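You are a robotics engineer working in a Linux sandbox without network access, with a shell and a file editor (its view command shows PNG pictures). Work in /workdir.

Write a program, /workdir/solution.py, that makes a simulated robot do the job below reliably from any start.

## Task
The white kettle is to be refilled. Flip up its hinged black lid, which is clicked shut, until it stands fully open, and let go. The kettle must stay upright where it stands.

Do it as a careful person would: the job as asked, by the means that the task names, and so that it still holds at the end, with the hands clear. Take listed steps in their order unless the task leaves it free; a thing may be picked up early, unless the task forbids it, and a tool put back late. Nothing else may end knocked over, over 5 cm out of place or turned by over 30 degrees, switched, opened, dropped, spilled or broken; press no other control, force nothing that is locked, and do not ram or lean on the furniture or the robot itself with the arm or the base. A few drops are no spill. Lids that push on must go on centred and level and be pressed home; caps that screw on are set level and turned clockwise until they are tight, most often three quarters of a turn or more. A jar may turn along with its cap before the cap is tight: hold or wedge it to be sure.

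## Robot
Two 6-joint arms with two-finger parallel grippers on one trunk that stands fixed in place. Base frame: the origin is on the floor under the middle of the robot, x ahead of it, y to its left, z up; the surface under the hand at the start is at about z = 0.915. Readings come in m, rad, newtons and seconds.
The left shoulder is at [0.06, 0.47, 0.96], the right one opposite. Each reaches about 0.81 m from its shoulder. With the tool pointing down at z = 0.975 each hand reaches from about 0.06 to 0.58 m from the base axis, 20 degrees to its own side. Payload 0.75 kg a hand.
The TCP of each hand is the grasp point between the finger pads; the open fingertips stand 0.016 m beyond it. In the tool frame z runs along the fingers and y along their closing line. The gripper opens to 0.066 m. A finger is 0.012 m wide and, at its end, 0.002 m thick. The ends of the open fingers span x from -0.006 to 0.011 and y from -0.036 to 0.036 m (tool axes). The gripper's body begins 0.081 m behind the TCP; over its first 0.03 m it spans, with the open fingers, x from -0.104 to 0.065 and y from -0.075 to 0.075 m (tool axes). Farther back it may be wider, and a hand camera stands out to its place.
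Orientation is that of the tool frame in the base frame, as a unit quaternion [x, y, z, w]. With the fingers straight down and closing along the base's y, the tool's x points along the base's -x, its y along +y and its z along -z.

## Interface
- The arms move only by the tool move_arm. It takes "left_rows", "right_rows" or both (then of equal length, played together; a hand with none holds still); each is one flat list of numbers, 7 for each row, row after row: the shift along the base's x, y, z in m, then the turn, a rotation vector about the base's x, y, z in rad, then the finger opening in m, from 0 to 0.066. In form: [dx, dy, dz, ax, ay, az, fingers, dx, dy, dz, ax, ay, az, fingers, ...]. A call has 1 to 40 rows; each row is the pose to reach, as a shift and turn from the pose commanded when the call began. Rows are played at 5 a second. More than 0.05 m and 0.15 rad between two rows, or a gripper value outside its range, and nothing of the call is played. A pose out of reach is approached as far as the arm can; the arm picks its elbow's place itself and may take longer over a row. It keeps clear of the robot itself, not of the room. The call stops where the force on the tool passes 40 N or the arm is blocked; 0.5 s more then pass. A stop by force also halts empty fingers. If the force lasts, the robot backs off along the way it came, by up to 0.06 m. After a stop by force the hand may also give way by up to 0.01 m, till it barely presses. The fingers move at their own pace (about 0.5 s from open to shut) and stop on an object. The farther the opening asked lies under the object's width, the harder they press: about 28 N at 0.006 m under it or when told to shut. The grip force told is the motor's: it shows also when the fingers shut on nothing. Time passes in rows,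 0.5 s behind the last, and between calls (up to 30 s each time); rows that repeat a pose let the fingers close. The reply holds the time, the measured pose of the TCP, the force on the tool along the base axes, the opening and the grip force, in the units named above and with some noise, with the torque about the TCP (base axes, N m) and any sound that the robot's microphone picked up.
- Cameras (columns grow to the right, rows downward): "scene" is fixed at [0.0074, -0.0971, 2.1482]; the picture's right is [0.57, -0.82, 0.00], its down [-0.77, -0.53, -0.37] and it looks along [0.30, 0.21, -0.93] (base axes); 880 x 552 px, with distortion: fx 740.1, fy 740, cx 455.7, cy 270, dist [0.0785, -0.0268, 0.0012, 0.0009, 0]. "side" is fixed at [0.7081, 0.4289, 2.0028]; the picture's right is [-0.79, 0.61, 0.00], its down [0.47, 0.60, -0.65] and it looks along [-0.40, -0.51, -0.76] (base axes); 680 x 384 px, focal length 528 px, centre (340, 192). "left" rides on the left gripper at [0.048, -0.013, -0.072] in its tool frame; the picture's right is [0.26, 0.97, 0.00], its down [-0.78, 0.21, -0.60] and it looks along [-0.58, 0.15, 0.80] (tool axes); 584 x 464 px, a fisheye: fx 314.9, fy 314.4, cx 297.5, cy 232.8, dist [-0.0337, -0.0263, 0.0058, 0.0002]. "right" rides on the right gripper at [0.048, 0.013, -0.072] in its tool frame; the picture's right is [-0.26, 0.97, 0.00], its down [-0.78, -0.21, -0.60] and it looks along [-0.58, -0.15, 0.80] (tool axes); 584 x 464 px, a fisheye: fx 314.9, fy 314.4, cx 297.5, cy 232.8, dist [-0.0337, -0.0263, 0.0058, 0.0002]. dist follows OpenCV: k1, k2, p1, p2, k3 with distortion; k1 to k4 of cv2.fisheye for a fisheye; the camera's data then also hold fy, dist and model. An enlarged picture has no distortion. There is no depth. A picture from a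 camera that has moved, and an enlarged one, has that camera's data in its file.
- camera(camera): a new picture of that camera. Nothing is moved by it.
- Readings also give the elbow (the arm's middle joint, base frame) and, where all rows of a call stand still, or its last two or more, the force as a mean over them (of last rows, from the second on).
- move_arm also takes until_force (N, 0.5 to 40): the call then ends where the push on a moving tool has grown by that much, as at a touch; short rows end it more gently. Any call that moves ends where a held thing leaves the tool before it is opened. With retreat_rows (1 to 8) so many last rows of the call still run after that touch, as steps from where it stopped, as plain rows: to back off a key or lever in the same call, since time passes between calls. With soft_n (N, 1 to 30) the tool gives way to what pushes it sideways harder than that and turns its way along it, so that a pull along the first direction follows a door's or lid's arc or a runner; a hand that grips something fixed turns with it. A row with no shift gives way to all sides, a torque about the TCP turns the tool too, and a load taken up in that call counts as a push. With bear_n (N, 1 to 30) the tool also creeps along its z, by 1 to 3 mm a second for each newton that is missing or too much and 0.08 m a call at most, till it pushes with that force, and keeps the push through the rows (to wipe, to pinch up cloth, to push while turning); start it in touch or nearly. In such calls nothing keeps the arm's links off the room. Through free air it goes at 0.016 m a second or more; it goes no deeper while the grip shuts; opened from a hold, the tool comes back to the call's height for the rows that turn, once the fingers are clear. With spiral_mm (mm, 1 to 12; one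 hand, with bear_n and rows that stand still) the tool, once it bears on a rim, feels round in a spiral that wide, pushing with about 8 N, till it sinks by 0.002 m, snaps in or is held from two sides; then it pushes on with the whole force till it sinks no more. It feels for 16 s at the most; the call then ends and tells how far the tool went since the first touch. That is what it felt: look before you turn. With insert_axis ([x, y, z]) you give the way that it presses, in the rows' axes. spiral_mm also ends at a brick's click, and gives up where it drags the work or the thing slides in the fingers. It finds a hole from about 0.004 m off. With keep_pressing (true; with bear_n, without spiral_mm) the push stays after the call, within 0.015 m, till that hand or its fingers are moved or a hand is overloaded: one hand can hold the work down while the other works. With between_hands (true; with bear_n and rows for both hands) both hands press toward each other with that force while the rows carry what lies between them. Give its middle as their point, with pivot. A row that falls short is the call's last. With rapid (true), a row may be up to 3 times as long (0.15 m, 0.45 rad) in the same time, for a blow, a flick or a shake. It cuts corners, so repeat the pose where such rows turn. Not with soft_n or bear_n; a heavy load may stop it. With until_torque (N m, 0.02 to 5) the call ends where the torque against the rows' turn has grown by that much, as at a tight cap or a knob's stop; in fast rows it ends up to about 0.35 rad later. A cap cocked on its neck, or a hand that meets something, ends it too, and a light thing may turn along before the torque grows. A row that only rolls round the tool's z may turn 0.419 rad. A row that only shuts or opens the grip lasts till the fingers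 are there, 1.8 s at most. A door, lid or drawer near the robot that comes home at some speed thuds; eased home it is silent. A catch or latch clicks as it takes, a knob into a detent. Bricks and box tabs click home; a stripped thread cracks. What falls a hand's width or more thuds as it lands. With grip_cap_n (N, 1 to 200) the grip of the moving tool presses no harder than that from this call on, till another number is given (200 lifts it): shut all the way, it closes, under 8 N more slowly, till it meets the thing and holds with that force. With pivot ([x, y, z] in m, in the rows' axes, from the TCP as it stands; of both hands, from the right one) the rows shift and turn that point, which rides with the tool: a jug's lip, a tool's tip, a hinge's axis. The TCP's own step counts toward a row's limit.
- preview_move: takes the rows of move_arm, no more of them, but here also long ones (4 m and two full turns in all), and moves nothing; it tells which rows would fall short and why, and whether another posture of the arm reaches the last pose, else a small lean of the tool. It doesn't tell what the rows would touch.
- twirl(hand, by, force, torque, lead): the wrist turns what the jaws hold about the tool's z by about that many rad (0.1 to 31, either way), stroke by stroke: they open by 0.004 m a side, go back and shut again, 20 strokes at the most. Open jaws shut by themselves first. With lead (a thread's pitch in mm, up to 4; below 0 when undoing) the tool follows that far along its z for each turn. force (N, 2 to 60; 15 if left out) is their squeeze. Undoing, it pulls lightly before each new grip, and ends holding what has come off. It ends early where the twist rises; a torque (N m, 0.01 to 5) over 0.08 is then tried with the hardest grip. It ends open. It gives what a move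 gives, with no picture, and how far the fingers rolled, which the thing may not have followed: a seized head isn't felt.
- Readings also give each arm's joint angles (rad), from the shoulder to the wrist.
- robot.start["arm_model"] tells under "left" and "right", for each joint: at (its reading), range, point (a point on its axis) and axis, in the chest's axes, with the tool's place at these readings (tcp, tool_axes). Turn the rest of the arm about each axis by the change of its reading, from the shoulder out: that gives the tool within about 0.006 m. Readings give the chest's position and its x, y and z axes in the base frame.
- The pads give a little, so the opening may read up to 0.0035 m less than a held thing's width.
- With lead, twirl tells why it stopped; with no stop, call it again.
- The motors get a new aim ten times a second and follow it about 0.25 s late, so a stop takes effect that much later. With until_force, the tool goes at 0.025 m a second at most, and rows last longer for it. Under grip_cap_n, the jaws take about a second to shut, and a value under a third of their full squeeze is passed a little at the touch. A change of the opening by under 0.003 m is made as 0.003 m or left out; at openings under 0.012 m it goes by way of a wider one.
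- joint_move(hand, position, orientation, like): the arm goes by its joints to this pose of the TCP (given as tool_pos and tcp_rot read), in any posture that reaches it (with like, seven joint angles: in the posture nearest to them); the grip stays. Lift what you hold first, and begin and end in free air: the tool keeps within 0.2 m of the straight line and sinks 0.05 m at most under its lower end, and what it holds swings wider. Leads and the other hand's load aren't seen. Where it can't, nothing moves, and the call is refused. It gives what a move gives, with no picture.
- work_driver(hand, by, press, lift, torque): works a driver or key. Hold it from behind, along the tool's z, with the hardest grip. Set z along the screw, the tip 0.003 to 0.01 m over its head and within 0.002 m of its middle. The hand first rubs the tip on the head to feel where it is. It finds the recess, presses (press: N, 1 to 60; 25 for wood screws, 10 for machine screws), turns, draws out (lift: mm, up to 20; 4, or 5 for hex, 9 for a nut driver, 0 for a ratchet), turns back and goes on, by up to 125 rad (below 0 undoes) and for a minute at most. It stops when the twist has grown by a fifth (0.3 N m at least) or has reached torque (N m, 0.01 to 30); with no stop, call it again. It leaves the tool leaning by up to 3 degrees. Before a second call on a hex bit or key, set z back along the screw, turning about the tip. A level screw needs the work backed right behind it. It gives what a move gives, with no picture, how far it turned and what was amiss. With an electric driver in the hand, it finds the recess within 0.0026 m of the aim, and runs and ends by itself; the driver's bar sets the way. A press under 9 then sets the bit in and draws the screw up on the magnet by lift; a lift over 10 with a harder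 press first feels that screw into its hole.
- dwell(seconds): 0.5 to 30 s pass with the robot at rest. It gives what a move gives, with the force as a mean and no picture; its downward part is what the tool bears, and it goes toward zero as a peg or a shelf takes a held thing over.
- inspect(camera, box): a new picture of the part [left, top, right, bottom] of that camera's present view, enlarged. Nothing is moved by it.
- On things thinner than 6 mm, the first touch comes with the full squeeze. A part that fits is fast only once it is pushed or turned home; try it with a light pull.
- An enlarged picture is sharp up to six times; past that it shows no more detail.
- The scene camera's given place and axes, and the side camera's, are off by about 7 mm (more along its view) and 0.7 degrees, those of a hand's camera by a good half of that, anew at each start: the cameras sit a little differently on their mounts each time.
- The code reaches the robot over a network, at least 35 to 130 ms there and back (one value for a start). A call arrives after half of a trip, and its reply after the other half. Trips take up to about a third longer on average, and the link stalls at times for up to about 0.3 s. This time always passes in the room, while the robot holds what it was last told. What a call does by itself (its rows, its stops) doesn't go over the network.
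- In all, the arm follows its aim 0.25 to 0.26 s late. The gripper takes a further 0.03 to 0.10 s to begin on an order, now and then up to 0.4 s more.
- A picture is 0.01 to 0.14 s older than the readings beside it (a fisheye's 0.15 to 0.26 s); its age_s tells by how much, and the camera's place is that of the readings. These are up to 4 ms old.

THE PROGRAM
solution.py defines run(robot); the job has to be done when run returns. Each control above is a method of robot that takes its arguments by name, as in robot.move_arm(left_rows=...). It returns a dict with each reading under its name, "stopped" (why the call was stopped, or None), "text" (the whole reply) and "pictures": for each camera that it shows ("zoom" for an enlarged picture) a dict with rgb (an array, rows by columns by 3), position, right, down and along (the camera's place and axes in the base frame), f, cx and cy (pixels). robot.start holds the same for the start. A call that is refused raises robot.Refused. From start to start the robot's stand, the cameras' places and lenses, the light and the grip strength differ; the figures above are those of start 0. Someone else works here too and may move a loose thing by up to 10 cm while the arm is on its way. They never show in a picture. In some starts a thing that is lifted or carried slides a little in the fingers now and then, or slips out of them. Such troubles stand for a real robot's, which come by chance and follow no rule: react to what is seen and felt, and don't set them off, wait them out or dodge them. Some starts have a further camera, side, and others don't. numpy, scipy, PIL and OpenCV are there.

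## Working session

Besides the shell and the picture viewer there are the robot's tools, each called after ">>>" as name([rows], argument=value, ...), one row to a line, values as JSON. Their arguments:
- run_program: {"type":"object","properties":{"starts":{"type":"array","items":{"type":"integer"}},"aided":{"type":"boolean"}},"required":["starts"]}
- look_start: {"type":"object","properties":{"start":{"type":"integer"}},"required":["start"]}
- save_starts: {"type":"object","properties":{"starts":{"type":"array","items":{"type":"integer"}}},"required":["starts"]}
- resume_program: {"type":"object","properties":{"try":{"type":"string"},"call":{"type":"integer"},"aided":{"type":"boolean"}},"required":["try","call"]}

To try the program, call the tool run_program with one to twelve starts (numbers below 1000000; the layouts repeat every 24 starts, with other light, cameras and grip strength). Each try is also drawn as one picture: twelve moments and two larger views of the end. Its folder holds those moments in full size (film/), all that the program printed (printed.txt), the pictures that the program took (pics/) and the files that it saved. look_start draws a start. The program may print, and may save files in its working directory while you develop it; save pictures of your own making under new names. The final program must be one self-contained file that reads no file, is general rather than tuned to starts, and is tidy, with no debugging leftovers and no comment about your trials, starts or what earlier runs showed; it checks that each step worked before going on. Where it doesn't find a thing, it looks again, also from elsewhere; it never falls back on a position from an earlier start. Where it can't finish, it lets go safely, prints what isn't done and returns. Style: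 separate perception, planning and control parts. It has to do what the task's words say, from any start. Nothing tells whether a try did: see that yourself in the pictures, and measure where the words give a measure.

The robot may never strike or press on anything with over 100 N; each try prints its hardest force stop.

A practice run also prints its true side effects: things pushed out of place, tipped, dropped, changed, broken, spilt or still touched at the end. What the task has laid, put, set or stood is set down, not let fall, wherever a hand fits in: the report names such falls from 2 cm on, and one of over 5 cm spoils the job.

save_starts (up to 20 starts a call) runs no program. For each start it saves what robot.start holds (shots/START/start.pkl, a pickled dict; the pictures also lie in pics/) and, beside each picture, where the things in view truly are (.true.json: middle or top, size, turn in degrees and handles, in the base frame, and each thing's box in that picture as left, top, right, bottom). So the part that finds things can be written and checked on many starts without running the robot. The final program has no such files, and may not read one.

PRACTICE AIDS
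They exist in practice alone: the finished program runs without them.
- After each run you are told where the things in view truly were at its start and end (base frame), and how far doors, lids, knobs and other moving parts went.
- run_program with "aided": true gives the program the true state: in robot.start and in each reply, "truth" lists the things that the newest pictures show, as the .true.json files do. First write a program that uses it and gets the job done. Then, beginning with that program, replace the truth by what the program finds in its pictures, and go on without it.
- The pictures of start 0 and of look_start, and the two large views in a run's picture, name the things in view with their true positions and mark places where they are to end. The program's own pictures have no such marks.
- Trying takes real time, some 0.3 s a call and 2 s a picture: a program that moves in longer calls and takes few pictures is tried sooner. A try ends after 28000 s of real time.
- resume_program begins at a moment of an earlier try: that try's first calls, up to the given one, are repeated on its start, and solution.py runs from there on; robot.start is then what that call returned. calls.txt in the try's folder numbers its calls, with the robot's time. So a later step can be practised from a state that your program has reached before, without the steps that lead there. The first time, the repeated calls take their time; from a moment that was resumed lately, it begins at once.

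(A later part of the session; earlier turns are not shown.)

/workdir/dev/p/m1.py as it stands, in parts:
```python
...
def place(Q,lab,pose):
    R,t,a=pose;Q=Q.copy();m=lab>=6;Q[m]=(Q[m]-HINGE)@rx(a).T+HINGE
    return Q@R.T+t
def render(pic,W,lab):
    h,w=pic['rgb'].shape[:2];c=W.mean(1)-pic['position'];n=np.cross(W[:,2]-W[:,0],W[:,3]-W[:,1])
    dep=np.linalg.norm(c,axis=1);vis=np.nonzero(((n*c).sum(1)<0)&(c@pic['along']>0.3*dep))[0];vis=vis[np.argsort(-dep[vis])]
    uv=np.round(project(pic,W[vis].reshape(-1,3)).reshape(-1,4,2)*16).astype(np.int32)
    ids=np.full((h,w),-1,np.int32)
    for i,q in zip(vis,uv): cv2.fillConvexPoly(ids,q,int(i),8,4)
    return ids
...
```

```bash
mkdir -p /workdir/dev/src && cd /workdir/dev/src && cat > a_head.py <<'EOF'
"""Flips up the hinged lid of the white kettle and leaves it standing fully open.

The kettle is found by fitting a model of its shape to the cameras' pictures. One hand, the
worker, pinches the lid's knob, pulls the catch open and swings the lid to its stop. The camera of
the other hand, the watcher, measures the lid's angle and the kettle's stance after every step.

Lengths are in metres and angles in radians unless a name or comment says otherwise.
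"""
from dataclasses import dataclass, replace
from functools import cached_property
from itertools import product

import cv2
import numpy as np
from scipy.spatial.transform import Rotation

DEG = np.pi / 180
MM = 1e-3
X, Y, Z = np.eye(3)
COUNTER_Z = 0.915


# ================================================================================================
# Geometry
# ================================================================================================

def unit(vector):
    return vector / np.linalg.norm(vector, axis=-1, keepdims=True)


def rotation(vector):
    return Rotation.from_rotvec(vector).as_matrix()


def turn_between(start, end):
    """The rotation vector that takes one orientation to another."""
    return Rotation.from_matrix(end @ start.T).as_rotvec()


def pointing(azimuth, pitch):
    """The tool orientation with that heading and downward pitch: jaws level, camera below."""
    return rotation(azimuth * Z) @ rotation((np.pi / 2 + pitch) * Y)


@dataclass(frozen=True)
class Pose:
    p: np.ndarray
    R: np.ndarray

    def to_world(self, points):
        return points @ self.R.T + self.p

    def to_local(self, points):
        return (points - self.p) @ self.R

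    def __matmul__(self, local):
        return Pose(self.to_world(local.p), self.R @ local.R)

    def inverse(self):
        return Pose(-self.p @ self.R, self.R.T)

    def shifted(self, shift):
        return Pose(self.p + shift, self.R)

    def turned(self, vector, about):
        turn = rotation(vector)
        return Pose(about + turn @ (self.p - about), turn @ self.R)

    def path_to(self, goal, step, turn_step):
        """Evenly spaced poses up to the goal, at most step and turn_step apart."""
        shift, turn = goal.p - self.p, turn_between(self.R, goal.R)
        count = int(max(np.linalg.norm(shift) / step, np.linalg.norm(turn) / turn_step)) + 1
        return [Pose(self.p + part * shift, rotation(part * turn) @ self.R)
                for part in np.arange(1, count + 1) / count]


EOF
cat > b_models.py <<'EOF'
# ================================================================================================
# Perception: shape models
# ================================================================================================
# The kettle's frame lies in the middle of its foot: x along the hinge, y toward the handle, z up.

HINGE = np.array([0.0, 0.062, 0.199])
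KNOB = np.array([0.0, -0.013, 0.222])
KNOB_WIDTH = 0.023
RIM_CENTRE = np.array([0.0, 0.0, 0.196])
LID_OPEN = 82 * DEG

BACKGROUND, FOOT, BODY, RIM, MOUTH, HANDLE, BARREL, LID, LID_KNOB, FINGER, PALM = range(11)
BRIGHTNESS_RANK = np.array([0, 0, 2, 1, 0, 0, 0, 0, 0, -1, -1])


def revolve(profile, sectors):
    """A grid of surface points from (radius, height) pairs; the first sector points along -y."""
    radius, height = np.transpose(profile)
    angle = np.linspace(0, 2 * np.pi, sectors + 1)
    return np.stack([np.outer(radius, np.sin(angle)), np.outer(radius, -np.cos(angle)),
                     np.outer(height, np.ones_like(angle))], axis=-1)


def tube(path, radius):
    """A grid of surface points round a path in the y-z plane."""
    centres = np.insert(path, 0, 0, axis=1)[:, None]
    across = np.cross(X, unit(np.gradient(centres, axis=0)))
    angle = np.linspace(0, 2 * np.pi, 15)[:, None]
    return centres + radius * (np.sin(angle) * across - np.cos(angle) * X)


def rounded(corners, setback):
    """Points along a line through the corners, with its inner corners rounded off."""
    corners, t = np.array(corners, float), np.linspace(0, 1, 8)[:, None]
    points = [corners[0]]
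    for before, corner, after in zip(corners, corners[1:], corners[2:]):
        enter, leave = (corner + setback * unit(end - corner) for end in (before, after))
        points += list(np.linspace(points[-1], enter, 7)[1:-1])
        points += list((1 - t) ** 2 * enter + 2 * t * (1 - t) * corner + t ** 2 * leave)
    return np.vstack([points, np.linspace(points[-1], corners[-1], 5)[1:]])


def mesh(parts):
    """Four-cornered faces in metres, and their labels, from (label, grid in mm) pairs."""
    faces = [np.stack([g[:-1, :-1], g[:-1, 1:], g[1:, 1:], g[1:, :-1]], axis=2).reshape(-1, 4, 3)
             for _, g in parts]
    return np.vstack(faces) * MM, np.repeat([label for label, _ in parts], [len(f) for f in faces])


def kettle_mesh():
    """The kettle with its lid shut, drawn in millimetres."""
    def with_spout(profile):
        grid = revolve(profile, 60)
        off_spout = np.arctan2(grid[..., 0], -grid[..., 1]) / (17 * DEG)
        near_top = np.clip((grid[..., 2] - 151) / 45, 0, 1)
        grid[..., :2] *= 1 + 0.36 * (np.exp(-off_spout ** 2) * near_top ** 1.5)[..., None]
        return grid

    heights = np.r_[np.linspace(16.3, 170, 17), 176, 182, 186, 191.5]
    radii = np.interp(heights, [16, 28, 50, 110, 170, 191.5], [78.5, 78.2, 76.2, 69.6, 62.9, 59.3])
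    lid = revolve([(0, 197), (20, 197), (40, 197), (59, 197), (60, 197.5), (59.2, 200.4),
                   (56.4, 202.5), (52, 204), (46, 205.3), (38.6, 206.3), (30, 207.1), (20.5, 207.6),
                   (10.4, 208), (0, 208.1)], 60)
    lid[..., :2] /= np.maximum(lid[4, :, 1] / -43, 1)[:, None]
    knob = revolve([(5.4, 207.6), (5.2, 211), (5.2, 216), (8.4, 217.4), (10.6, 218.2),
                    (11.6, 220), (11.7, 222), (11.5, 224.4), (10.3, 225.7), (7.4, 226.5),
                    (0, 226.7)], 24)
    barrel = revolve([(0, -14), *((3.6, x) for x in np.linspace(-14, 14, 7)), (0, 14)], 12)
    return mesh([
        (FOOT, revolve([(78.4, 0), (78.4, 8), (78.4, 16.3)], 48)),
        (BODY, with_spout(np.c_[radii, heights])),
        (RIM, with_spout([(59.3, 191.5), (60, 192.5), (60, 195), (58.5, 196), (56, 195.5)])),
        (MOUTH, with_spout([(56, 195.5), (48, 191), (36, 187), (20, 185), (0, 185)])),
        (HANDLE, tube(rounded([(60, 177), (122, 183), (127.8, 49.6), (73, 35.4)], 32), 11.4)),
        (BARREL, barrel[..., [2, 0, 1]] + HINGE / MM),
        (LID, lid),
        (LID_KNOB, knob + KNOB * Y / MM)])


def finger_mesh(opening):
    """Both fingers in the tool frame, drawn in millimetres."""
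    def loft(front, back, sections):
        grid = np.linspace(front + front[:1], back + back[:1], sections)
        return grid[:, ::-1] + opening / MM / 2 * Y

    blade = loft([(-2, -0.3, 15.3), (6.6, 0, 16.5), (6.8, 1, 16.5), (-2, 1, 15.3)],
                 [(-21.7, 5.1, -37), (16.6, 6.3, -37), (17.9, 23.4, -37), (-21.7, 23, -37)], 9)
    root = loft([(-22, 5, -38), (27, 7, -38), (27, 30, -38), (-22, 30, -38)],
                [(-31, 7, -60), (28, 8, -60), (28, 32, -60), (-31, 32, -60)], 4)
    return mesh([(label, grid) for label, side in ((FINGER, blade), (PALM, root))
                 for grid in (side, side[:, ::-1] * [1, -1, 1])])


KETTLE_FACES, KETTLE_LABELS = kettle_mesh()


@dataclass(frozen=True)
class Kettle:
    """The kettle's state. A step is a shift of its top, a turn about it and a swing of the lid."""
    body: Pose
    lid_angle: float = 0.0

    @property
    def lid(self):
        """The frame that carries the points of the shut lid to where they are now."""
        return self.body.turned(-self.lid_angle * self.body.R[:, 0], self.body.to_world(HINGE))

    @property
    def knob(self):
        return self.lid.to_world(KNOB)

    @property
    def top(self):
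        return self.body.to_world(RIM_CENTRE)

    @property
    def yaw(self):
        return np.arctan2(self.body.R[1, 0], self.body.R[0, 0])

    def faces(self):
        on_lid = (KETTLE_LABELS >= LID)[:, None, None]
        return (np.where(on_lid, self.lid.to_world(KETTLE_FACES), self.body.to_world(KETTLE_FACES)),
                KETTLE_LABELS)

    def stepped(self, step):
        return Kettle(self.body.turned(step[3:6], self.top).shifted(step[:3]),
                      self.lid_angle + step[6])

    def sensitivity(self, points, labels, directions):
        """How far each point goes along its direction for a unit of each part of a step."""
        swing = np.cross(points - self.body.to_world(HINGE), self.body.R[:, 0])
        return np.c_[directions, np.cross(points - self.top, directions),
                     np.sum(swing * directions, axis=1) * (labels >= LID)]

    @staticmethod
    def standing(x, y, yaw, lid_angle=0.0):
        return Kettle(Pose(np.array([x, y, COUNTER_Z]), rotation(yaw * Z)), lid_angle)


@dataclass(frozen=True)
class Fingers:
    """A hand's fingers as its own camera sees them. A step is a shift."""
    tool: Pose
    opening: float

    def faces(self):
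        faces, labels = finger_mesh(self.opening)
        return self.tool.to_world(faces), labels

    def stepped(self, step):
        return replace(self, tool=self.tool.shifted(step))

    def sensitivity(self, points, labels, directions):
        return directions


EOF
cat > c_vision.py <<'EOF'
# ================================================================================================
# Perception: pictures and model fitting
# ================================================================================================

class View:
    """A picture with its camera model, and a mask of what the hand's own fingers hide."""

    def __init__(self, picture, shift=0.0):
        self.rgb = picture["rgb"]
        self.size = np.array(self.rgb.shape[1::-1])
        axes = np.array([picture["right"], picture["down"], picture["along"]], float).T
        self.camera = Pose(np.array(picture["position"], float) + shift, axes)
        self.focal = np.array([picture["f"], picture.get("fy", picture["f"])], float)
        self.centre = np.array([picture["cx"], picture["cy"]], float)
        self.fisheye = picture.get("model") == "fisheye"
        self.dist = np.array(picture.get("dist", np.zeros(5)), float)
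        self.hidden = np.zeros(self.rgb.shape[:2], bool)

    @cached_property
    def colour(self):
        """The smoothed logarithm of the picture, in which contrast doesn't depend on the light."""
        return cv2.GaussianBlur(np.log(self.rgb.astype(np.float32) + 25), (0, 0), 0.8)

    def project(self, points):
        local = self.camera.to_local(points)
        if self.fisheye:
            radius = np.linalg.norm(local[..., :2], axis=-1, keepdims=True) + 1e-12
            angle = np.arctan2(radius, local[..., 2:])
            flat = local[..., :2] / radius * angle * np.polyval([*self.dist[::-1], 1], angle ** 2)
        else:
            k1, k2, p1, p2, k3 = self.dist
            flat = local[..., :2] / local[..., 2:]
            square = np.sum(flat ** 2, axis=-1, keepdims=True)
            skew = 2 * (flat @ [p2, p1])[..., None]
            flat = flat * (np.polyval([k3, k2, k1, 1], square) + skew) + square * [p2, p1]
        return flat * self.focal + self.centre

    def rays(self, pixels):
        """Unit vectors through the pixels, found by inverting the projection."""
        flat = (pixels - self.centre) / self.focal
        for _ in range(6):
            radius = np.linalg.norm(flat, axis=-1, keepdims=True) + 1e-12
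            depth = radius / np.tan(radius) if self.fisheye else np.ones_like(radius)
            rays = unit(np.concatenate([flat, depth], axis=-1)) @ self.camera.R.T
            flat = flat + (pixels - self.project(self.camera.p + rays)) / self.focal
        return rays

    def shows(self, point):
        ahead = unit(self.camera.to_local(point))[2] > 0.5
        return ahead and np.all(np.abs(self.project(point) - self.size / 2) < self.size / 2)

    def paint(self, model):
        """Images of the model's part labels and of their distances from the camera."""
        faces, labels = model.faces()
        sight = faces.mean(axis=1) - self.camera.p
        distance = np.linalg.norm(sight, axis=1)
        normals = np.cross(faces[:, 2] - faces[:, 0], faces[:, 3] - faces[:, 1])
        seen = np.flatnonzero((np.sum(normals * sight, axis=1) < 0)
                              & (sight @ self.camera.R[:, 2] > 0.2 * distance))
        seen = seen[np.argsort(-distance[seen])]
        index = np.full(self.hidden.shape, -1, np.int32)
        for face, corners in zip(seen, np.round(self.project(faces[seen]) * 16).astype(np.int32)):
            cv2.fillConvexPoly(index, corners, int(face), cv2.LINE_8, shift=4)
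        return np.append(labels, BACKGROUND).astype(np.uint8)[index], np.append(distance, 9)[index]

    def hide(self, model, margin):
        covered = (self.paint(model)[0] != BACKGROUND).astype(np.uint8)
        self.hidden = cv2.dilate(covered, np.ones((2 * margin + 1,) * 2, np.uint8)) > 0


@dataclass(frozen=True)
class Outline:
    """Points on the borders between a model's parts, as a view should show them."""
    pixels: np.ndarray
    normals: np.ndarray
    points: np.ndarray
    labels: np.ndarray
    contrast: np.ndarray  # +1 where it is brighter outside, -1 where darker, 0 where unknown


def trace_outline(view, model):
    parts, distance = view.paint(model)
    pixels, normals = [np.empty((0, 2))], [np.empty((0, 2))]
    for label in np.setdiff1d(parts, [BACKGROUND, PALM]):
        region = (parts == label).astype(np.uint8)
        for border in cv2.findContours(region, cv2.RETR_LIST, cv2.CHAIN_APPROX_NONE)[0]:
            border = border[:, 0].astype(float)
            along = np.roll(border, -3, axis=0) - np.roll(border, 3, axis=0)
            smooth = (np.roll(border, 1, axis=0) + border + np.roll(border, -1, axis=0)) / 3
            inside = np.all((smooth > 4) & (smooth < view.size - 5), axis=1)
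            keep = np.flatnonzero(inside & (np.linalg.norm(along, axis=1) > 5))[::3]
            pixels.append(smooth[keep])
            normals.append(unit(along[keep])[:, ::-1] * [-1, 1])
    pixels, normals = np.vstack(pixels), np.vstack(normals)
    inner, outer = (tuple(np.round(pixels + reach * normals).astype(int).T[::-1])
                    for reach in (-0.5, 1.6))
    own = (parts[inner] != parts[outer]) & (distance[inner] < distance[outer]) & ~view.hidden[inner]
    contrast = np.sign(BRIGHTNESS_RANK[parts[outer]] - BRIGHTNESS_RANK[parts[inner]])
    points = view.camera.p + view.rays(pixels) * distance[inner][:, None]
    return Outline(pixels[own], normals[own], points[own], parts[inner][own], contrast[own])


def find_edges(view, outline, reach):
    """Offsets along each outline normal, and how clearly (0 to 1) the picture has an edge there."""
    steps = np.arange(-reach - 2, reach + 3)
    across = outline.pixels[:, None] + steps[:, None] * outline.normals[:, None]
    along = (outline.normals[:, ::-1] * [1, -1])[:, None]
    profile = np.mean([cv2.remap(view.colour, (across + side * along).astype(np.float32), None,
                                 cv2.INTER_LINEAR, borderMode=cv2.BORDER_REPLICATE)
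                       for side in (-2, 0, 2)], axis=0)
    change = profile[:, 2:] - profile[:, :-2]
    contrast = outline.contrast[:, None]
    strength = np.linalg.norm(change, axis=2) / np.sqrt(3) * (contrast * change.mean(axis=2) >= 0)
    before, here, after = strength[:, :-2], strength[:, 1:-1], strength[:, 2:]
    peak = (here > before) & (here >= after)
    offsets = steps[2:-2] + peak * (after - before) / np.maximum(2 * here - before - after, 1e-9) / 2
    clear = np.where(contrast == 0, 0.12, 0.3)
    return offsets, peak * here ** 2 / (here ** 2 + clear ** 2)


@dataclass(frozen=True)
class Fit:
    model: object
    labels: np.ndarray
    matched: np.ndarray  # for each outline point, 0 to 1: whether an edge was found on it

    def support(self, *labels):
        """The share of the outline of these parts (or of all) that the picture bears out."""
        chosen = self.matched[np.isin(self.labels, labels)] if labels else self.matched
        return chosen.sum() / (len(chosen) + 5)


def fit_model(view, model, spread, doubt):
    """Pulls the model's outline onto the picture's edges.

    spread is how far each part of the model's step may be off, doubt the same in pixels.
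    """
    stiffness = np.diag(1 / np.square(spread))
    total = np.zeros(len(spread))
    for blur in [*np.geomspace(doubt, 1.2, int(2 + 3 * np.log(doubt))), 1.2]:
        outline = trace_outline(view, model)
        if len(outline.pixels) < 20:
            return Fit(model, outline.labels, np.zeros(len(outline.labels)))
        offsets, clarity = find_edges(view, outline, int(2.5 * blur + 2))
        motion = np.stack([view.project(outline.points + 1e-5 * axis) - view.project(outline.points)
                           for axis in (X, Y, Z)], axis=1) / 1e-5
        jacobian = model.sensitivity(outline.points, outline.labels,
                                     np.sum(motion * outline.normals[:, None], axis=2))
        step = np.zeros(len(spread))
        for _ in range(5):
            likely = clarity * np.exp(-0.5 * ((offsets - (jacobian @ step)[:, None]) / blur) ** 2)
            evidence = likely.sum(axis=1)
            wanted = np.sum(likely * offsets, axis=1) / (evidence + 1e-9)
            matched = evidence / (evidence + 0.25)
            weighted = jacobian.T * matched / (6 * blur ** 2 + 6)
            step = np.linalg.solve(weighted @ jacobian + stiffness,
                                   weighted @ wanted - stiffness @ total)
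        model, total = model.stepped(step), total + step
    return Fit(model, outline.labels, matched)


def kettle_spread(shift, turn, lid=1e-4):
    return [shift] * 3 + [turn] * 3 + [lid]


def match_template(view, kettle, reach):
    """Slides the kettle's light and dark pattern over the picture, up to reach from its place.

    Returns the best correlation and the kettle swung about the camera to where that was.
    """
    parts = view.paint(kettle)[0]
    scale = view.focal[0] / np.linalg.norm(kettle.top - view.camera.p)
    shrink = max(1, int(scale * 2.5 * MM))
    rim = np.ones((int(scale * 0.02) | 1,) * 2, np.uint8)
    mask = cv2.dilate((parts != BACKGROUND).astype(np.uint8), rim)
    left, top, width, height = cv2.boundingRect(mask)
    if not np.any(parts == BODY):
        return 0.0, kettle
    margin = int(scale * reach / shrink + 1) * shrink
    whiteness = np.pad(view.colour.min(axis=2), margin, mode="edge")
    area = whiteness[top:top + height + 2 * margin, left:left + width + 2 * margin]
    box = np.s_[top:top + height, left:left + width]
    area, pattern, mask = (cv2.blur(image.astype(np.float32), (shrink + 1,) * 2)[::shrink, ::shrink]
                           for image in (area, BRIGHTNESS_RANK[parts[box]], mask[box]))
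    scores = cv2.matchTemplate(area, pattern, cv2.TM_CCOEFF_NORMED, mask=mask.round())
    scores = np.nan_to_num(scores, posinf=0, neginf=0)
    offset = np.array(np.unravel_index(scores.argmax(), scores.shape)[::-1]) * shrink - margin
    middle = kettle.body.to_world(RIM_CENTRE * 0.7)
    swing = np.cross(unit(middle - view.camera.p), view.rays(view.project(middle) + offset))
    return scores.max(), replace(kettle, body=kettle.body.turned(swing, view.camera.p))


def stood_on_counter(view, kettle):
    """The kettle upright on the counter, on the same line of sight."""
    sight = kettle.top - view.camera.p
    x, y, _ = view.camera.p + sight * (COUNTER_Z + RIM_CENTRE[2] - view.camera.p[2]) / sight[2]
    return Kettle.standing(x, y, kettle.yaw, kettle.lid_angle)


def turned_about_own_axis(kettle, angle):
    return replace(kettle, body=kettle.body.turned(angle * kettle.body.R[:, 2], kettle.top))


def search_kettle(view, guesses, reach):
    """The best fit of the kettle within reach of any of the guesses, at any yaw; or None."""
    def best_turn(kettle, turns, reach):
        return max((match_template(view, turned_about_own_axis(kettle, angle), reach)
                    for angle in np.arange(turns) * 2 * np.pi / turns), key=lambda m: m[0])

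    rough = [best_turn(guess, 8, reach) for guess in guesses if view.shows(guess.top)]
    rough.sort(key=lambda match: -match[0])
    fits = []
    for _, kettle in rough[:4]:
        correlation, kettle = best_turn(kettle, 24, 0.015)
        if correlation > 0.5:
            doubt = 0.008 * view.focal[0] / np.linalg.norm(kettle.top - view.camera.p)
            fit = fit_model(view, kettle, kettle_spread(0.025, 6 * DEG), max(doubt, 3))
            fits.append((correlation + fit.support(), correlation, fit))
    return max(fits, key=lambda f: f[0], default=None)


EOF
cd .. && cat > mk.sh <<'EOF'
#!/bin/sh
cd /workdir && cat dev/src/[a-y]_*.py > dev/sol.py
EOF
sh mk.sh && cat > t_scene.py <<'EOF'
import pickle,json,time,sys
from sol import *
for s in range(int(sys.argv[1]),int(sys.argv[2])):
    st=pickle.load(open(f'/workdir/shots/{s}/start.pkl','rb'))
    T=json.load(open(f'/workdir/shots/{s}/pics/000_scene.true.json'))['things'];k=np.array([t for t in T if t['name']=='kettle lid'][0]['handles'][0])
    out=''
    for cam in('scene','side'):
        t=time.time();v=View(st['pictures'][cam])
        r=search_kettle(v,[Kettle.standing(x,y,0) for x in(.33,.48,.63) for y in np.arange(-.45,.46,.15)],.09)
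        if r is None: out+=f' | {cam} none';continue
        K=stood_on_counter(v,r[2].model)
        out+=' | %s cor %.2f sup %.2f %.2f err %s yaw %5.1f t %.1f'%(cam,r[1],r[2].support(),r[2].support(BODY,RIM),((K.knob-k)[:2]*1e3).round(),K.yaw/DEG,time.time()-t)
    print(s,out,flush=True)
EOF
export OMP_NUM_THREADS=1 OPENBLAS_NUM_THREADS=1; (python3 t_scene.py 0 20 > o1.txt &  python3 t_scene.py 20 40 > o2.txt; wait); cat o1.txt o2.txt
```

```text
0  | scene cor 0.92 sup 0.46 0.54 err [ 3. 27.] yaw -142.7 t 7.5 | side cor 0.72 sup 0.67 0.64 err [-2.  0.] yaw  -0.1 t 4.3
1  | scene cor 0.94 sup 0.66 0.68 err [ -1. -12.] yaw  -0.3 t 7.7 | side cor 0.76 sup 0.68 0.67 err [ 1. -3.] yaw  -1.0 t 4.7
2  | scene cor 0.93 sup 0.67 0.68 err [5. 6.] yaw   0.4 t 7.9 | side cor 0.90 sup 0.68 0.68 err [13. -9.] yaw  -0.3 t 4.9
3  | scene cor 0.92 sup 0.45 0.51 err [-6. 18.] yaw -143.9 t 7.8 | side cor 0.94 sup 0.68 0.69 err [13.  6.] yaw   0.5 t 4.6
4  | scene cor 0.92 sup 0.68 0.69 err [ 14. -11.] yaw  -0.4 t 7.6 | side cor 0.86 sup 0.68 0.65 err [ 4. 17.] yaw   0.1 t 4.5
5  | scene cor 0.70 sup 0.68 0.69 err [2. 5.] yaw  -0.1 t 7.2 | side cor 0.84 sup 0.66 0.63 err [ 7. -7.] yaw   0.3 t 4.8
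6  | scene cor 0.65 sup 0.67 0.68 err [-4. -4.] yaw  -0.4 t 7.4 | side cor 0.75 sup 0.68 0.68 err [-8. -6.] yaw  -0.3 t 4.5
7  | scene cor 0.64 sup 0.65 0.64 err [-13.  -1.] yaw   0.1 t 7.2 | side cor 0.84 sup 0.70 0.70 err [4. 6.] yaw   0.1 t 4.0
8  | scene cor 0.69 sup 0.68 0.69 err [ 8. -3.] yaw  -0.4 t 7.1 | side cor 0.95 sup 0.65 0.69 err [-1.  4.] yaw  -0.7 t 4.5
9  | scene cor 0.92 sup 0.45 0.51 err [11. 13.] yaw 162.5 t 7.7 | side cor 0.94 sup 0.67 0.69 err [-1. 13.] yaw   1.0 t 4.7
10  | scene cor 0.87 sup 0.68 0.68 err [-7. -7.] yaw   0.8 t 7.9 | side cor 0.93 sup 0.67 0.68 err [ 0. -6.] yaw  -0.7 t 4.7
11  | scene cor 0.93 sup 0.46 0.53 err [ 2. 29.] yaw -177.5 t 7.8 | side cor 0.96 sup 0.67 0.68 err [0. 5.] yaw  -0.5 t 4.4
12  | scene cor 0.93 sup 0.70 0.70 err [9. 6.] yaw   0.4 t 6.8 | side cor 0.94 sup 0.68 0.70 err [0. 4.] yaw  -0.4 t 4.6
13  | scene cor 0.94 sup 0.67 0.69 err [2. 2.] yaw   0.8 t 7.1 | side cor 0.65 sup 0.68 0.68 err [12. -4.] yaw   0.0 t 4.1
14  | scene cor 0.93 sup 0.67 0.69 err [ 14. -13.] yaw   0.3 t 7.6 | side cor 0.94 sup 0.68 0.71 err [ 5. 15.] yaw   0.3 t 4.6
15  | scene cor 0.67 sup 0.66 0.67 err [-3.  8.] yaw   0.4 t 7.1 | side cor 0.94 sup 0.67 0.69 err [-8. -8.] yaw   0.6 t 4.6
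16  | scene cor 0.93 sup 0.65 0.69 err [ 0. -8.] yaw   0.8 t 8.1 | side cor 0.96 sup 0.68 0.68 err [4. 4.] yaw   0.1 t 4.9
17  | scene cor 0.70 sup 0.64 0.61 err [  2. -11.] yaw   0.3 t 7.3 | side cor 0.88 sup 0.65 0.64 err [ 13. -14.] yaw   0.6 t 5.1
18  | scene cor 0.94 sup 0.66 0.69 err [-11. -15.] yaw   0.5 t 8.0 | side cor 0.87 sup 0.69 0.67 err [-9.  4.] yaw   0.5 t 4.8
19  | scene cor 0.74 sup 0.65 0.64 err [-0.  4.] yaw  -0.4 t 7.9 | side cor 0.94 sup 0.66 0.69 err [ 1. -1.] yaw  -0.7 t 5.3
20  | scene cor 0.88 sup 0.68 0.65 err [  4. -12.] yaw  -0.7 t 7.1 | side cor 0.87 sup 0.65 0.63 err [  8. -11.] yaw   0.9 t 5.1
21  | scene cor 0.67 sup 0.66 0.67 err [10. -1.] yaw   0.2 t 6.8 | side cor 0.82 sup 0.68 0.67 err [-8.  8.] yaw   0.4 t 4.9
22  | scene cor 0.69 sup 0.65 0.67 err [-9. -4.] yaw   0.1 t 7.8 | side cor 0.83 sup 0.69 0.69 err [-6. -2.] yaw   0.2 t 4.8
23  | scene cor 0.69 sup 0.65 0.66 err [-5. -6.] yaw  -0.5 t 7.2 | side cor 0.81 sup 0.71 0.70 err [-3. -0.] yaw   0.1 t 4.9
24  | scene cor 0.92 sup 0.46 0.53 err [-5. 34.] yaw -177.4 t 7.6 | side cor 0.76 sup 0.69 0.69 err [-11.  -3.] yaw  -0.3 t 4.6
25  | scene cor 0.93 sup 0.66 0.69 err [13.  6.] yaw   1.2 t 7.5 | side cor 0.93 sup 0.67 0.71 err [ 8. 12.] yaw  -0.2 t 5.2
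26  | scene cor 0.94 sup 0.67 0.68 err [11.  4.] yaw   0.6 t 7.8 | side cor 0.90 sup 0.67 0.66 err [3. 9.] yaw   0.6 t 4.7
27  | scene cor 0.93 sup 0.45 0.53 err [-12.  15.] yaw -148.0 t 7.9 | side cor 0.91 sup 0.63 0.65 err [14.  0.] yaw  -0.8 t 4.8
28  | scene cor 0.85 sup 0.70 0.70 err [  8. -14.] yaw   0.3 t 7.5 | side cor 0.85 sup 0.65 0.63 err [-11.  -1.] yaw  -0.7 t 4.9
29  | scene cor 0.94 sup 0.66 0.68 err [-8.  3.] yaw   0.1 t 7.7 | side cor 0.87 sup 0.66 0.66 err [16.  1.] yaw  -0.0 t 4.5
30  | scene cor 0.88 sup 0.67 0.69 err [ 0. -7.] yaw   0.3 t 7.4 | side cor 0.87 sup 0.66 0.64 err [-4. -3.] yaw  -0.9 t 4.8
31  | scene cor 0.65 sup 0.65 0.66 err [3. 4.] yaw  -0.1 t 7.0 | side cor 0.86 sup 0.66 0.63 err [4. 8.] yaw   0.3 t 4.5
32  | scene cor 0.94 sup 0.66 0.69 err [-2.  7.] yaw   0.1 t 7.3 | side cor 0.93 sup 0.66 0.64 err [ 3. -3.] yaw   0.4 t 4.4
33  | scene cor 0.87 sup 0.67 0.69 err [-9.  0.] yaw   1.0 t 7.3 | side cor 0.93 sup 0.69 0.71 err [-2. -2.] yaw   0.4 t 4.7
34  | scene cor 0.68 sup 0.65 0.65 err [ 7. 11.] yaw  -0.1 t 7.1 | side cor 0.87 sup 0.66 0.67 err [25. -6.] yaw   0.1 t 4.6
35  | scene cor 0.94 sup 0.68 0.69 err [ 7. -3.] yaw   0.7 t 7.7 | side cor 0.92 sup 0.67 0.66 err [-3. -1.] yaw   0.3 t 4.7
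36  | scene cor 0.72 sup 0.70 0.70 err [-14.  -9.] yaw  -0.6 t 6.8 | side cor 0.83 sup 0.68 0.66 err [-4.  6.] yaw  -0.6 t 5.1
37  | scene cor 0.94 sup 0.67 0.69 err [6. 1.] yaw   0.9 t 8.3 | side cor 0.95 sup 0.67 0.69 err [-2. -3.] yaw   0.2 t 5.0
38  | scene cor 0.93 sup 0.68 0.70 err [3. 4.] yaw   1.1 t 8.0 | side cor 0.83 sup 0.66 0.66 err [ 1. -6.] yaw  -0.6 t 4.2
39  | scene cor 0.93 sup 0.69 0.70 err [ -1. -13.] yaw   0.7 t 8.2 | side cor 0.83 sup 0.71 0.69 err [ 2. -2.] yaw  -0.1 t 5.2
```

```bash
cd /workdir/dev && python3 - <<'EOF'
s=open('src/c_vision.py').read()
s=s.replace('''    def project(self, points):''','''    @cached_property
    def whiteness(self):
        return self.colour.min(axis=2)

    def project(self, points):''')
s=s.replace("np.pad(view.colour.min(axis=2), margin","np.pad(view.whiteness, margin")
s=s.replace("for label in np.setdiff1d(parts, [BACKGROUND, PALM]):","for label in range(FOOT, FINGER + 1):")
i=s.index("def turned_about_own_axis")
s=s[:i]+'''def all_round(kettle, count):
    """The kettle turned about its own axis, in count equal steps."""
    axis = kettle.body.R[:, 2]
    return [replace(kettle, body=kettle.body.turned(angle * axis, kettle.top))
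            for angle in np.arange(count) * 2 * np.pi / count]


def fit_kettle(view, guess, shift, turn, lid=1e-4):
    """Fits the kettle from a guess that may be off by about this shift, turn and lid angle."""
    scale = view.focal[0] / np.linalg.norm(guess.top - view.camera.p)
    doubt = np.clip(scale * (shift + 0.05 * (turn + lid)) / 2.5, 2, 25)
    return fit_model(view, guess, [shift] * 3 + [turn] * 3 + [lid], doubt)


def best_of(fits):
    return max(fits, key=Fit.support, default=None)


def search_kettle(view, guesses, reach):
    """The best fit of the kettle within reach of any of the guesses, at any yaw; or None."""
    matches = [match_template(view, turned, reach) for guess in guesses if view.shows(guess.top)
               for turned in all_round(guess, 4)]
    places = []
    for correlation, kettle in sorted(matches, key=lambda match: -match[0]):
        if correlation > 0.4 and all(np.linalg.norm(kettle.top - k.top) > 0.05 for k in places):
            places.append(kettle)
    rough = best_of(fit_kettle(view, kettle, 0.02, 6 * DEG) for kettle in places[:6])
    if rough is None:
        return None
    turned = best_of(fit_kettle(view, kettle, 0.01, 10 * DEG) for kettle in all_round(rough.model, 16))
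    return fit_kettle(view, turned.model, 0.01, 4 * DEG)


'''
s=s.replace('''def kettle_spread(shift, turn, lid=1e-4):
    return [shift] * 3 + [turn] * 3 + [lid]


''','')
open('src/c_vision.py','w').write(s)
s=open('t_scene.py').read()
s=s.replace("r[2].model","r.model").replace("cor %.2f sup","sup").replace("r[1],r[2].support(),r[2].support(BODY,RIM)","r.support(),r.support(BODY,RIM)")
open('t_scene.py','w').write(s)
EOF
sh mk.sh; export OMP_NUM_THREADS=1 OPENBLAS_NUM_THREADS=1; (python3 t_scene.py 0 20 > o1.txt &  python3 t_scene.py 20 40 > o2.txt; wait); cat o1.txt o2.txt | awk '{print}' | cut -c1-150
```

```text
0  | scene sup 0.68 0.70 err [11.  5.] yaw   0.6 t 2.8 | side sup 0.68 0.64 err [-2.  0.] yaw  -0.1 t 1.8
1  | scene sup 0.66 0.68 err [ -1. -12.] yaw  -0.3 t 2.9 | side sup 0.67 0.67 err [ 1. -2.] yaw  -1.0 t 2.2
2  | scene sup 0.67 0.68 err [5. 6.] yaw   0.2 t 3.0 | side sup 0.68 0.66 err [13. -9.] yaw  -0.2 t 1.8
3  | scene sup 0.67 0.68 err [ 3. -6.] yaw   0.9 t 2.7 | side sup 0.68 0.67 err [13.  7.] yaw  -0.8 t 2.0
4  | scene sup 0.68 0.69 err [ 14. -11.] yaw  -0.5 t 3.1 | side sup 0.68 0.65 err [ 5. 17.] yaw   0.3 t 2.0
5  | scene sup 0.68 0.70 err [2. 5.] yaw  -0.1 t 2.9 | side sup 0.66 0.63 err [ 8. -6.] yaw   0.7 t 1.8
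6  | scene sup 0.67 0.68 err [-4. -5.] yaw  -0.6 t 3.1 | side sup 0.69 0.68 err [-8. -6.] yaw  -0.3 t 2.1
7  | scene sup 0.65 0.64 err [-13.  -1.] yaw   0.0 t 2.9 | side sup 0.70 0.71 err [3. 6.] yaw   0.1 t 1.9
8  | scene sup 0.68 0.68 err [ 8. -3.] yaw  -0.5 t 2.8 | side sup 0.65 0.69 err [-0.  4.] yaw  -0.6 t 1.8
9  | scene sup 0.64 0.67 err [  8. -14.] yaw  -0.1 t 2.9 | side sup 0.67 0.69 err [-1. 14.] yaw  -0.6 t 1.9
10  | scene sup 0.68 0.69 err [-7. -7.] yaw   0.9 t 2.9 | side sup 0.66 0.67 err [ 0. -6.] yaw  -0.8 t 2.0
11  | scene sup 0.66 0.68 err [3. 2.] yaw  -1.1 t 2.8 | side sup 0.68 0.69 err [0. 5.] yaw  -0.7 t 1.8
12  | scene sup 0.70 0.70 err [9. 6.] yaw   0.4 t 3.1 | side sup 0.67 0.71 err [0. 4.] yaw  -0.7 t 2.2
13  | scene sup 0.67 0.69 err [2. 1.] yaw   0.8 t 3.0 | side sup 0.68 0.69 err [12. -4.] yaw  -0.0 t 2.2
14  | scene sup 0.66 0.69 err [ 14. -14.] yaw   0.2 t 3.4 | side sup 0.69 0.70 err [ 5. 15.] yaw   0.3 t 2.1
15  | scene sup 0.66 0.67 err [-3.  8.] yaw   0.5 t 3.1 | side sup 0.67 0.70 err [-8. -7.] yaw   0.4 t 2.1
16  | scene sup 0.66 0.69 err [ 0. -8.] yaw   0.7 t 3.0 | side sup 0.67 0.69 err [4. 4.] yaw  -0.4 t 1.8
17  | scene sup 0.64 0.61 err [  2. -11.] yaw   0.3 t 2.9 | side sup 0.66 0.66 err [ 13. -14.] yaw   0.9 t 2.2
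18  | scene sup 0.66 0.68 err [-12. -15.] yaw   0.5 t 3.1 | side sup 0.69 0.68 err [-9.  4.] yaw   0.6 t 1.9
19  | scene sup 0.64 0.64 err [-0.  4.] yaw  -0.4 t 2.9 | side sup 0.65 0.69 err [ 1. -1.] yaw  -0.8 t 2.1
20  | scene sup 0.68 0.65 err [  4. -12.] yaw  -0.9 t 2.7 | side sup 0.64 0.62 err [  9. -11.] yaw   1.3 t 1.9
21  | scene sup 0.66 0.68 err [10. -1.] yaw   0.3 t 2.6 | side sup 0.67 0.67 err [-8.  8.] yaw   0.5 t 1.9
22  | scene sup 0.65 0.66 err [-10.  -4.] yaw   0.1 t 2.7 | side sup 0.69 0.68 err [-5. -1.] yaw   0.4 t 1.8
23  | scene sup 0.65 0.66 err [-5. -6.] yaw  -0.5 t 2.8 | side sup 0.71 0.70 err [-3. -1.] yaw   0.2 t 2.2
24  | scene sup 0.68 0.69 err [-4.  7.] yaw   1.2 t 3.0 | side sup 0.69 0.69 err [-11.  -3.] yaw  -0.2 t 2.1
25  | scene sup 0.67 0.69 err [13.  6.] yaw   1.3 t 2.9 | side sup 0.68 0.71 err [ 8. 11.] yaw  -0.1 t 2.1
26  | scene sup 0.67 0.68 err [11.  4.] yaw   0.6 t 2.8 | side sup 0.66 0.66 err [4. 8.] yaw   0.9 t 2.0
27  | scene sup 0.67 0.68 err [ -5. -10.] yaw  -0.4 t 2.9 | side sup 0.63 0.65 err [10. -4.] yaw  -0.1 t 1.9
28  | scene sup 0.70 0.70 err [  8. -14.] yaw   0.3 t 2.7 | side sup 0.66 0.64 err [-11.  -0.] yaw  -0.6 t 2.0
29  | scene sup 0.66 0.68 err [-8.  3.] yaw   0.1 t 2.9 | side sup 0.67 0.67 err [16.  1.] yaw  -0.2 t 1.7
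30  | scene sup 0.67 0.69 err [ 0. -7.] yaw   0.4 t 2.8 | side sup 0.68 0.67 err [-2. -5.] yaw   0.2 t 2.0
31  | scene sup 0.65 0.66 err [3. 4.] yaw  -0.1 t 2.8 | side sup 0.66 0.65 err [5. 8.] yaw   0.6 t 2.1
32  | scene sup 0.66 0.69 err [-2.  7.] yaw   0.1 t 3.1 | side sup 0.66 0.65 err [ 2. -3.] yaw   0.4 t 1.9
33  | scene sup 0.67 0.69 err [-9.  0.] yaw   1.0 t 3.0 | side sup 0.67 0.70 err [-1. -0.] yaw  -0.6 t 2.0
34  | scene sup 0.65 0.65 err [ 7. 11.] yaw  -0.2 t 3.1 | side sup 0.66 0.67 err [25. -6.] yaw  -0.0 t 1.9
35  | scene sup 0.68 0.69 err [ 7. -3.] yaw   0.9 t 3.3 | side sup 0.66 0.65 err [-2. -1.] yaw   0.4 t 1.9
36  | scene sup 0.70 0.70 err [-14.  -9.] yaw  -0.7 t 3.2 | side sup 0.68 0.67 err [-4.  7.] yaw  -0.7 t 2.2
37  | scene sup 0.67 0.69 err [6. 0.] yaw   0.9 t 3.2 | side sup 0.68 0.69 err [-2. -3.] yaw   0.0 t 2.2
38  | scene sup 0.68 0.70 err [3. 4.] yaw   1.1 t 3.0 | side sup 0.67 0.68 err [ 1. -6.] yaw  -0.5 t 2.0
39  | scene sup 0.70 0.70 err [ -1. -13.] yaw   0.7 t 3.2 | side sup 0.71 0.70 err [ 2. -3.] yaw   0.1 t 2.1
```

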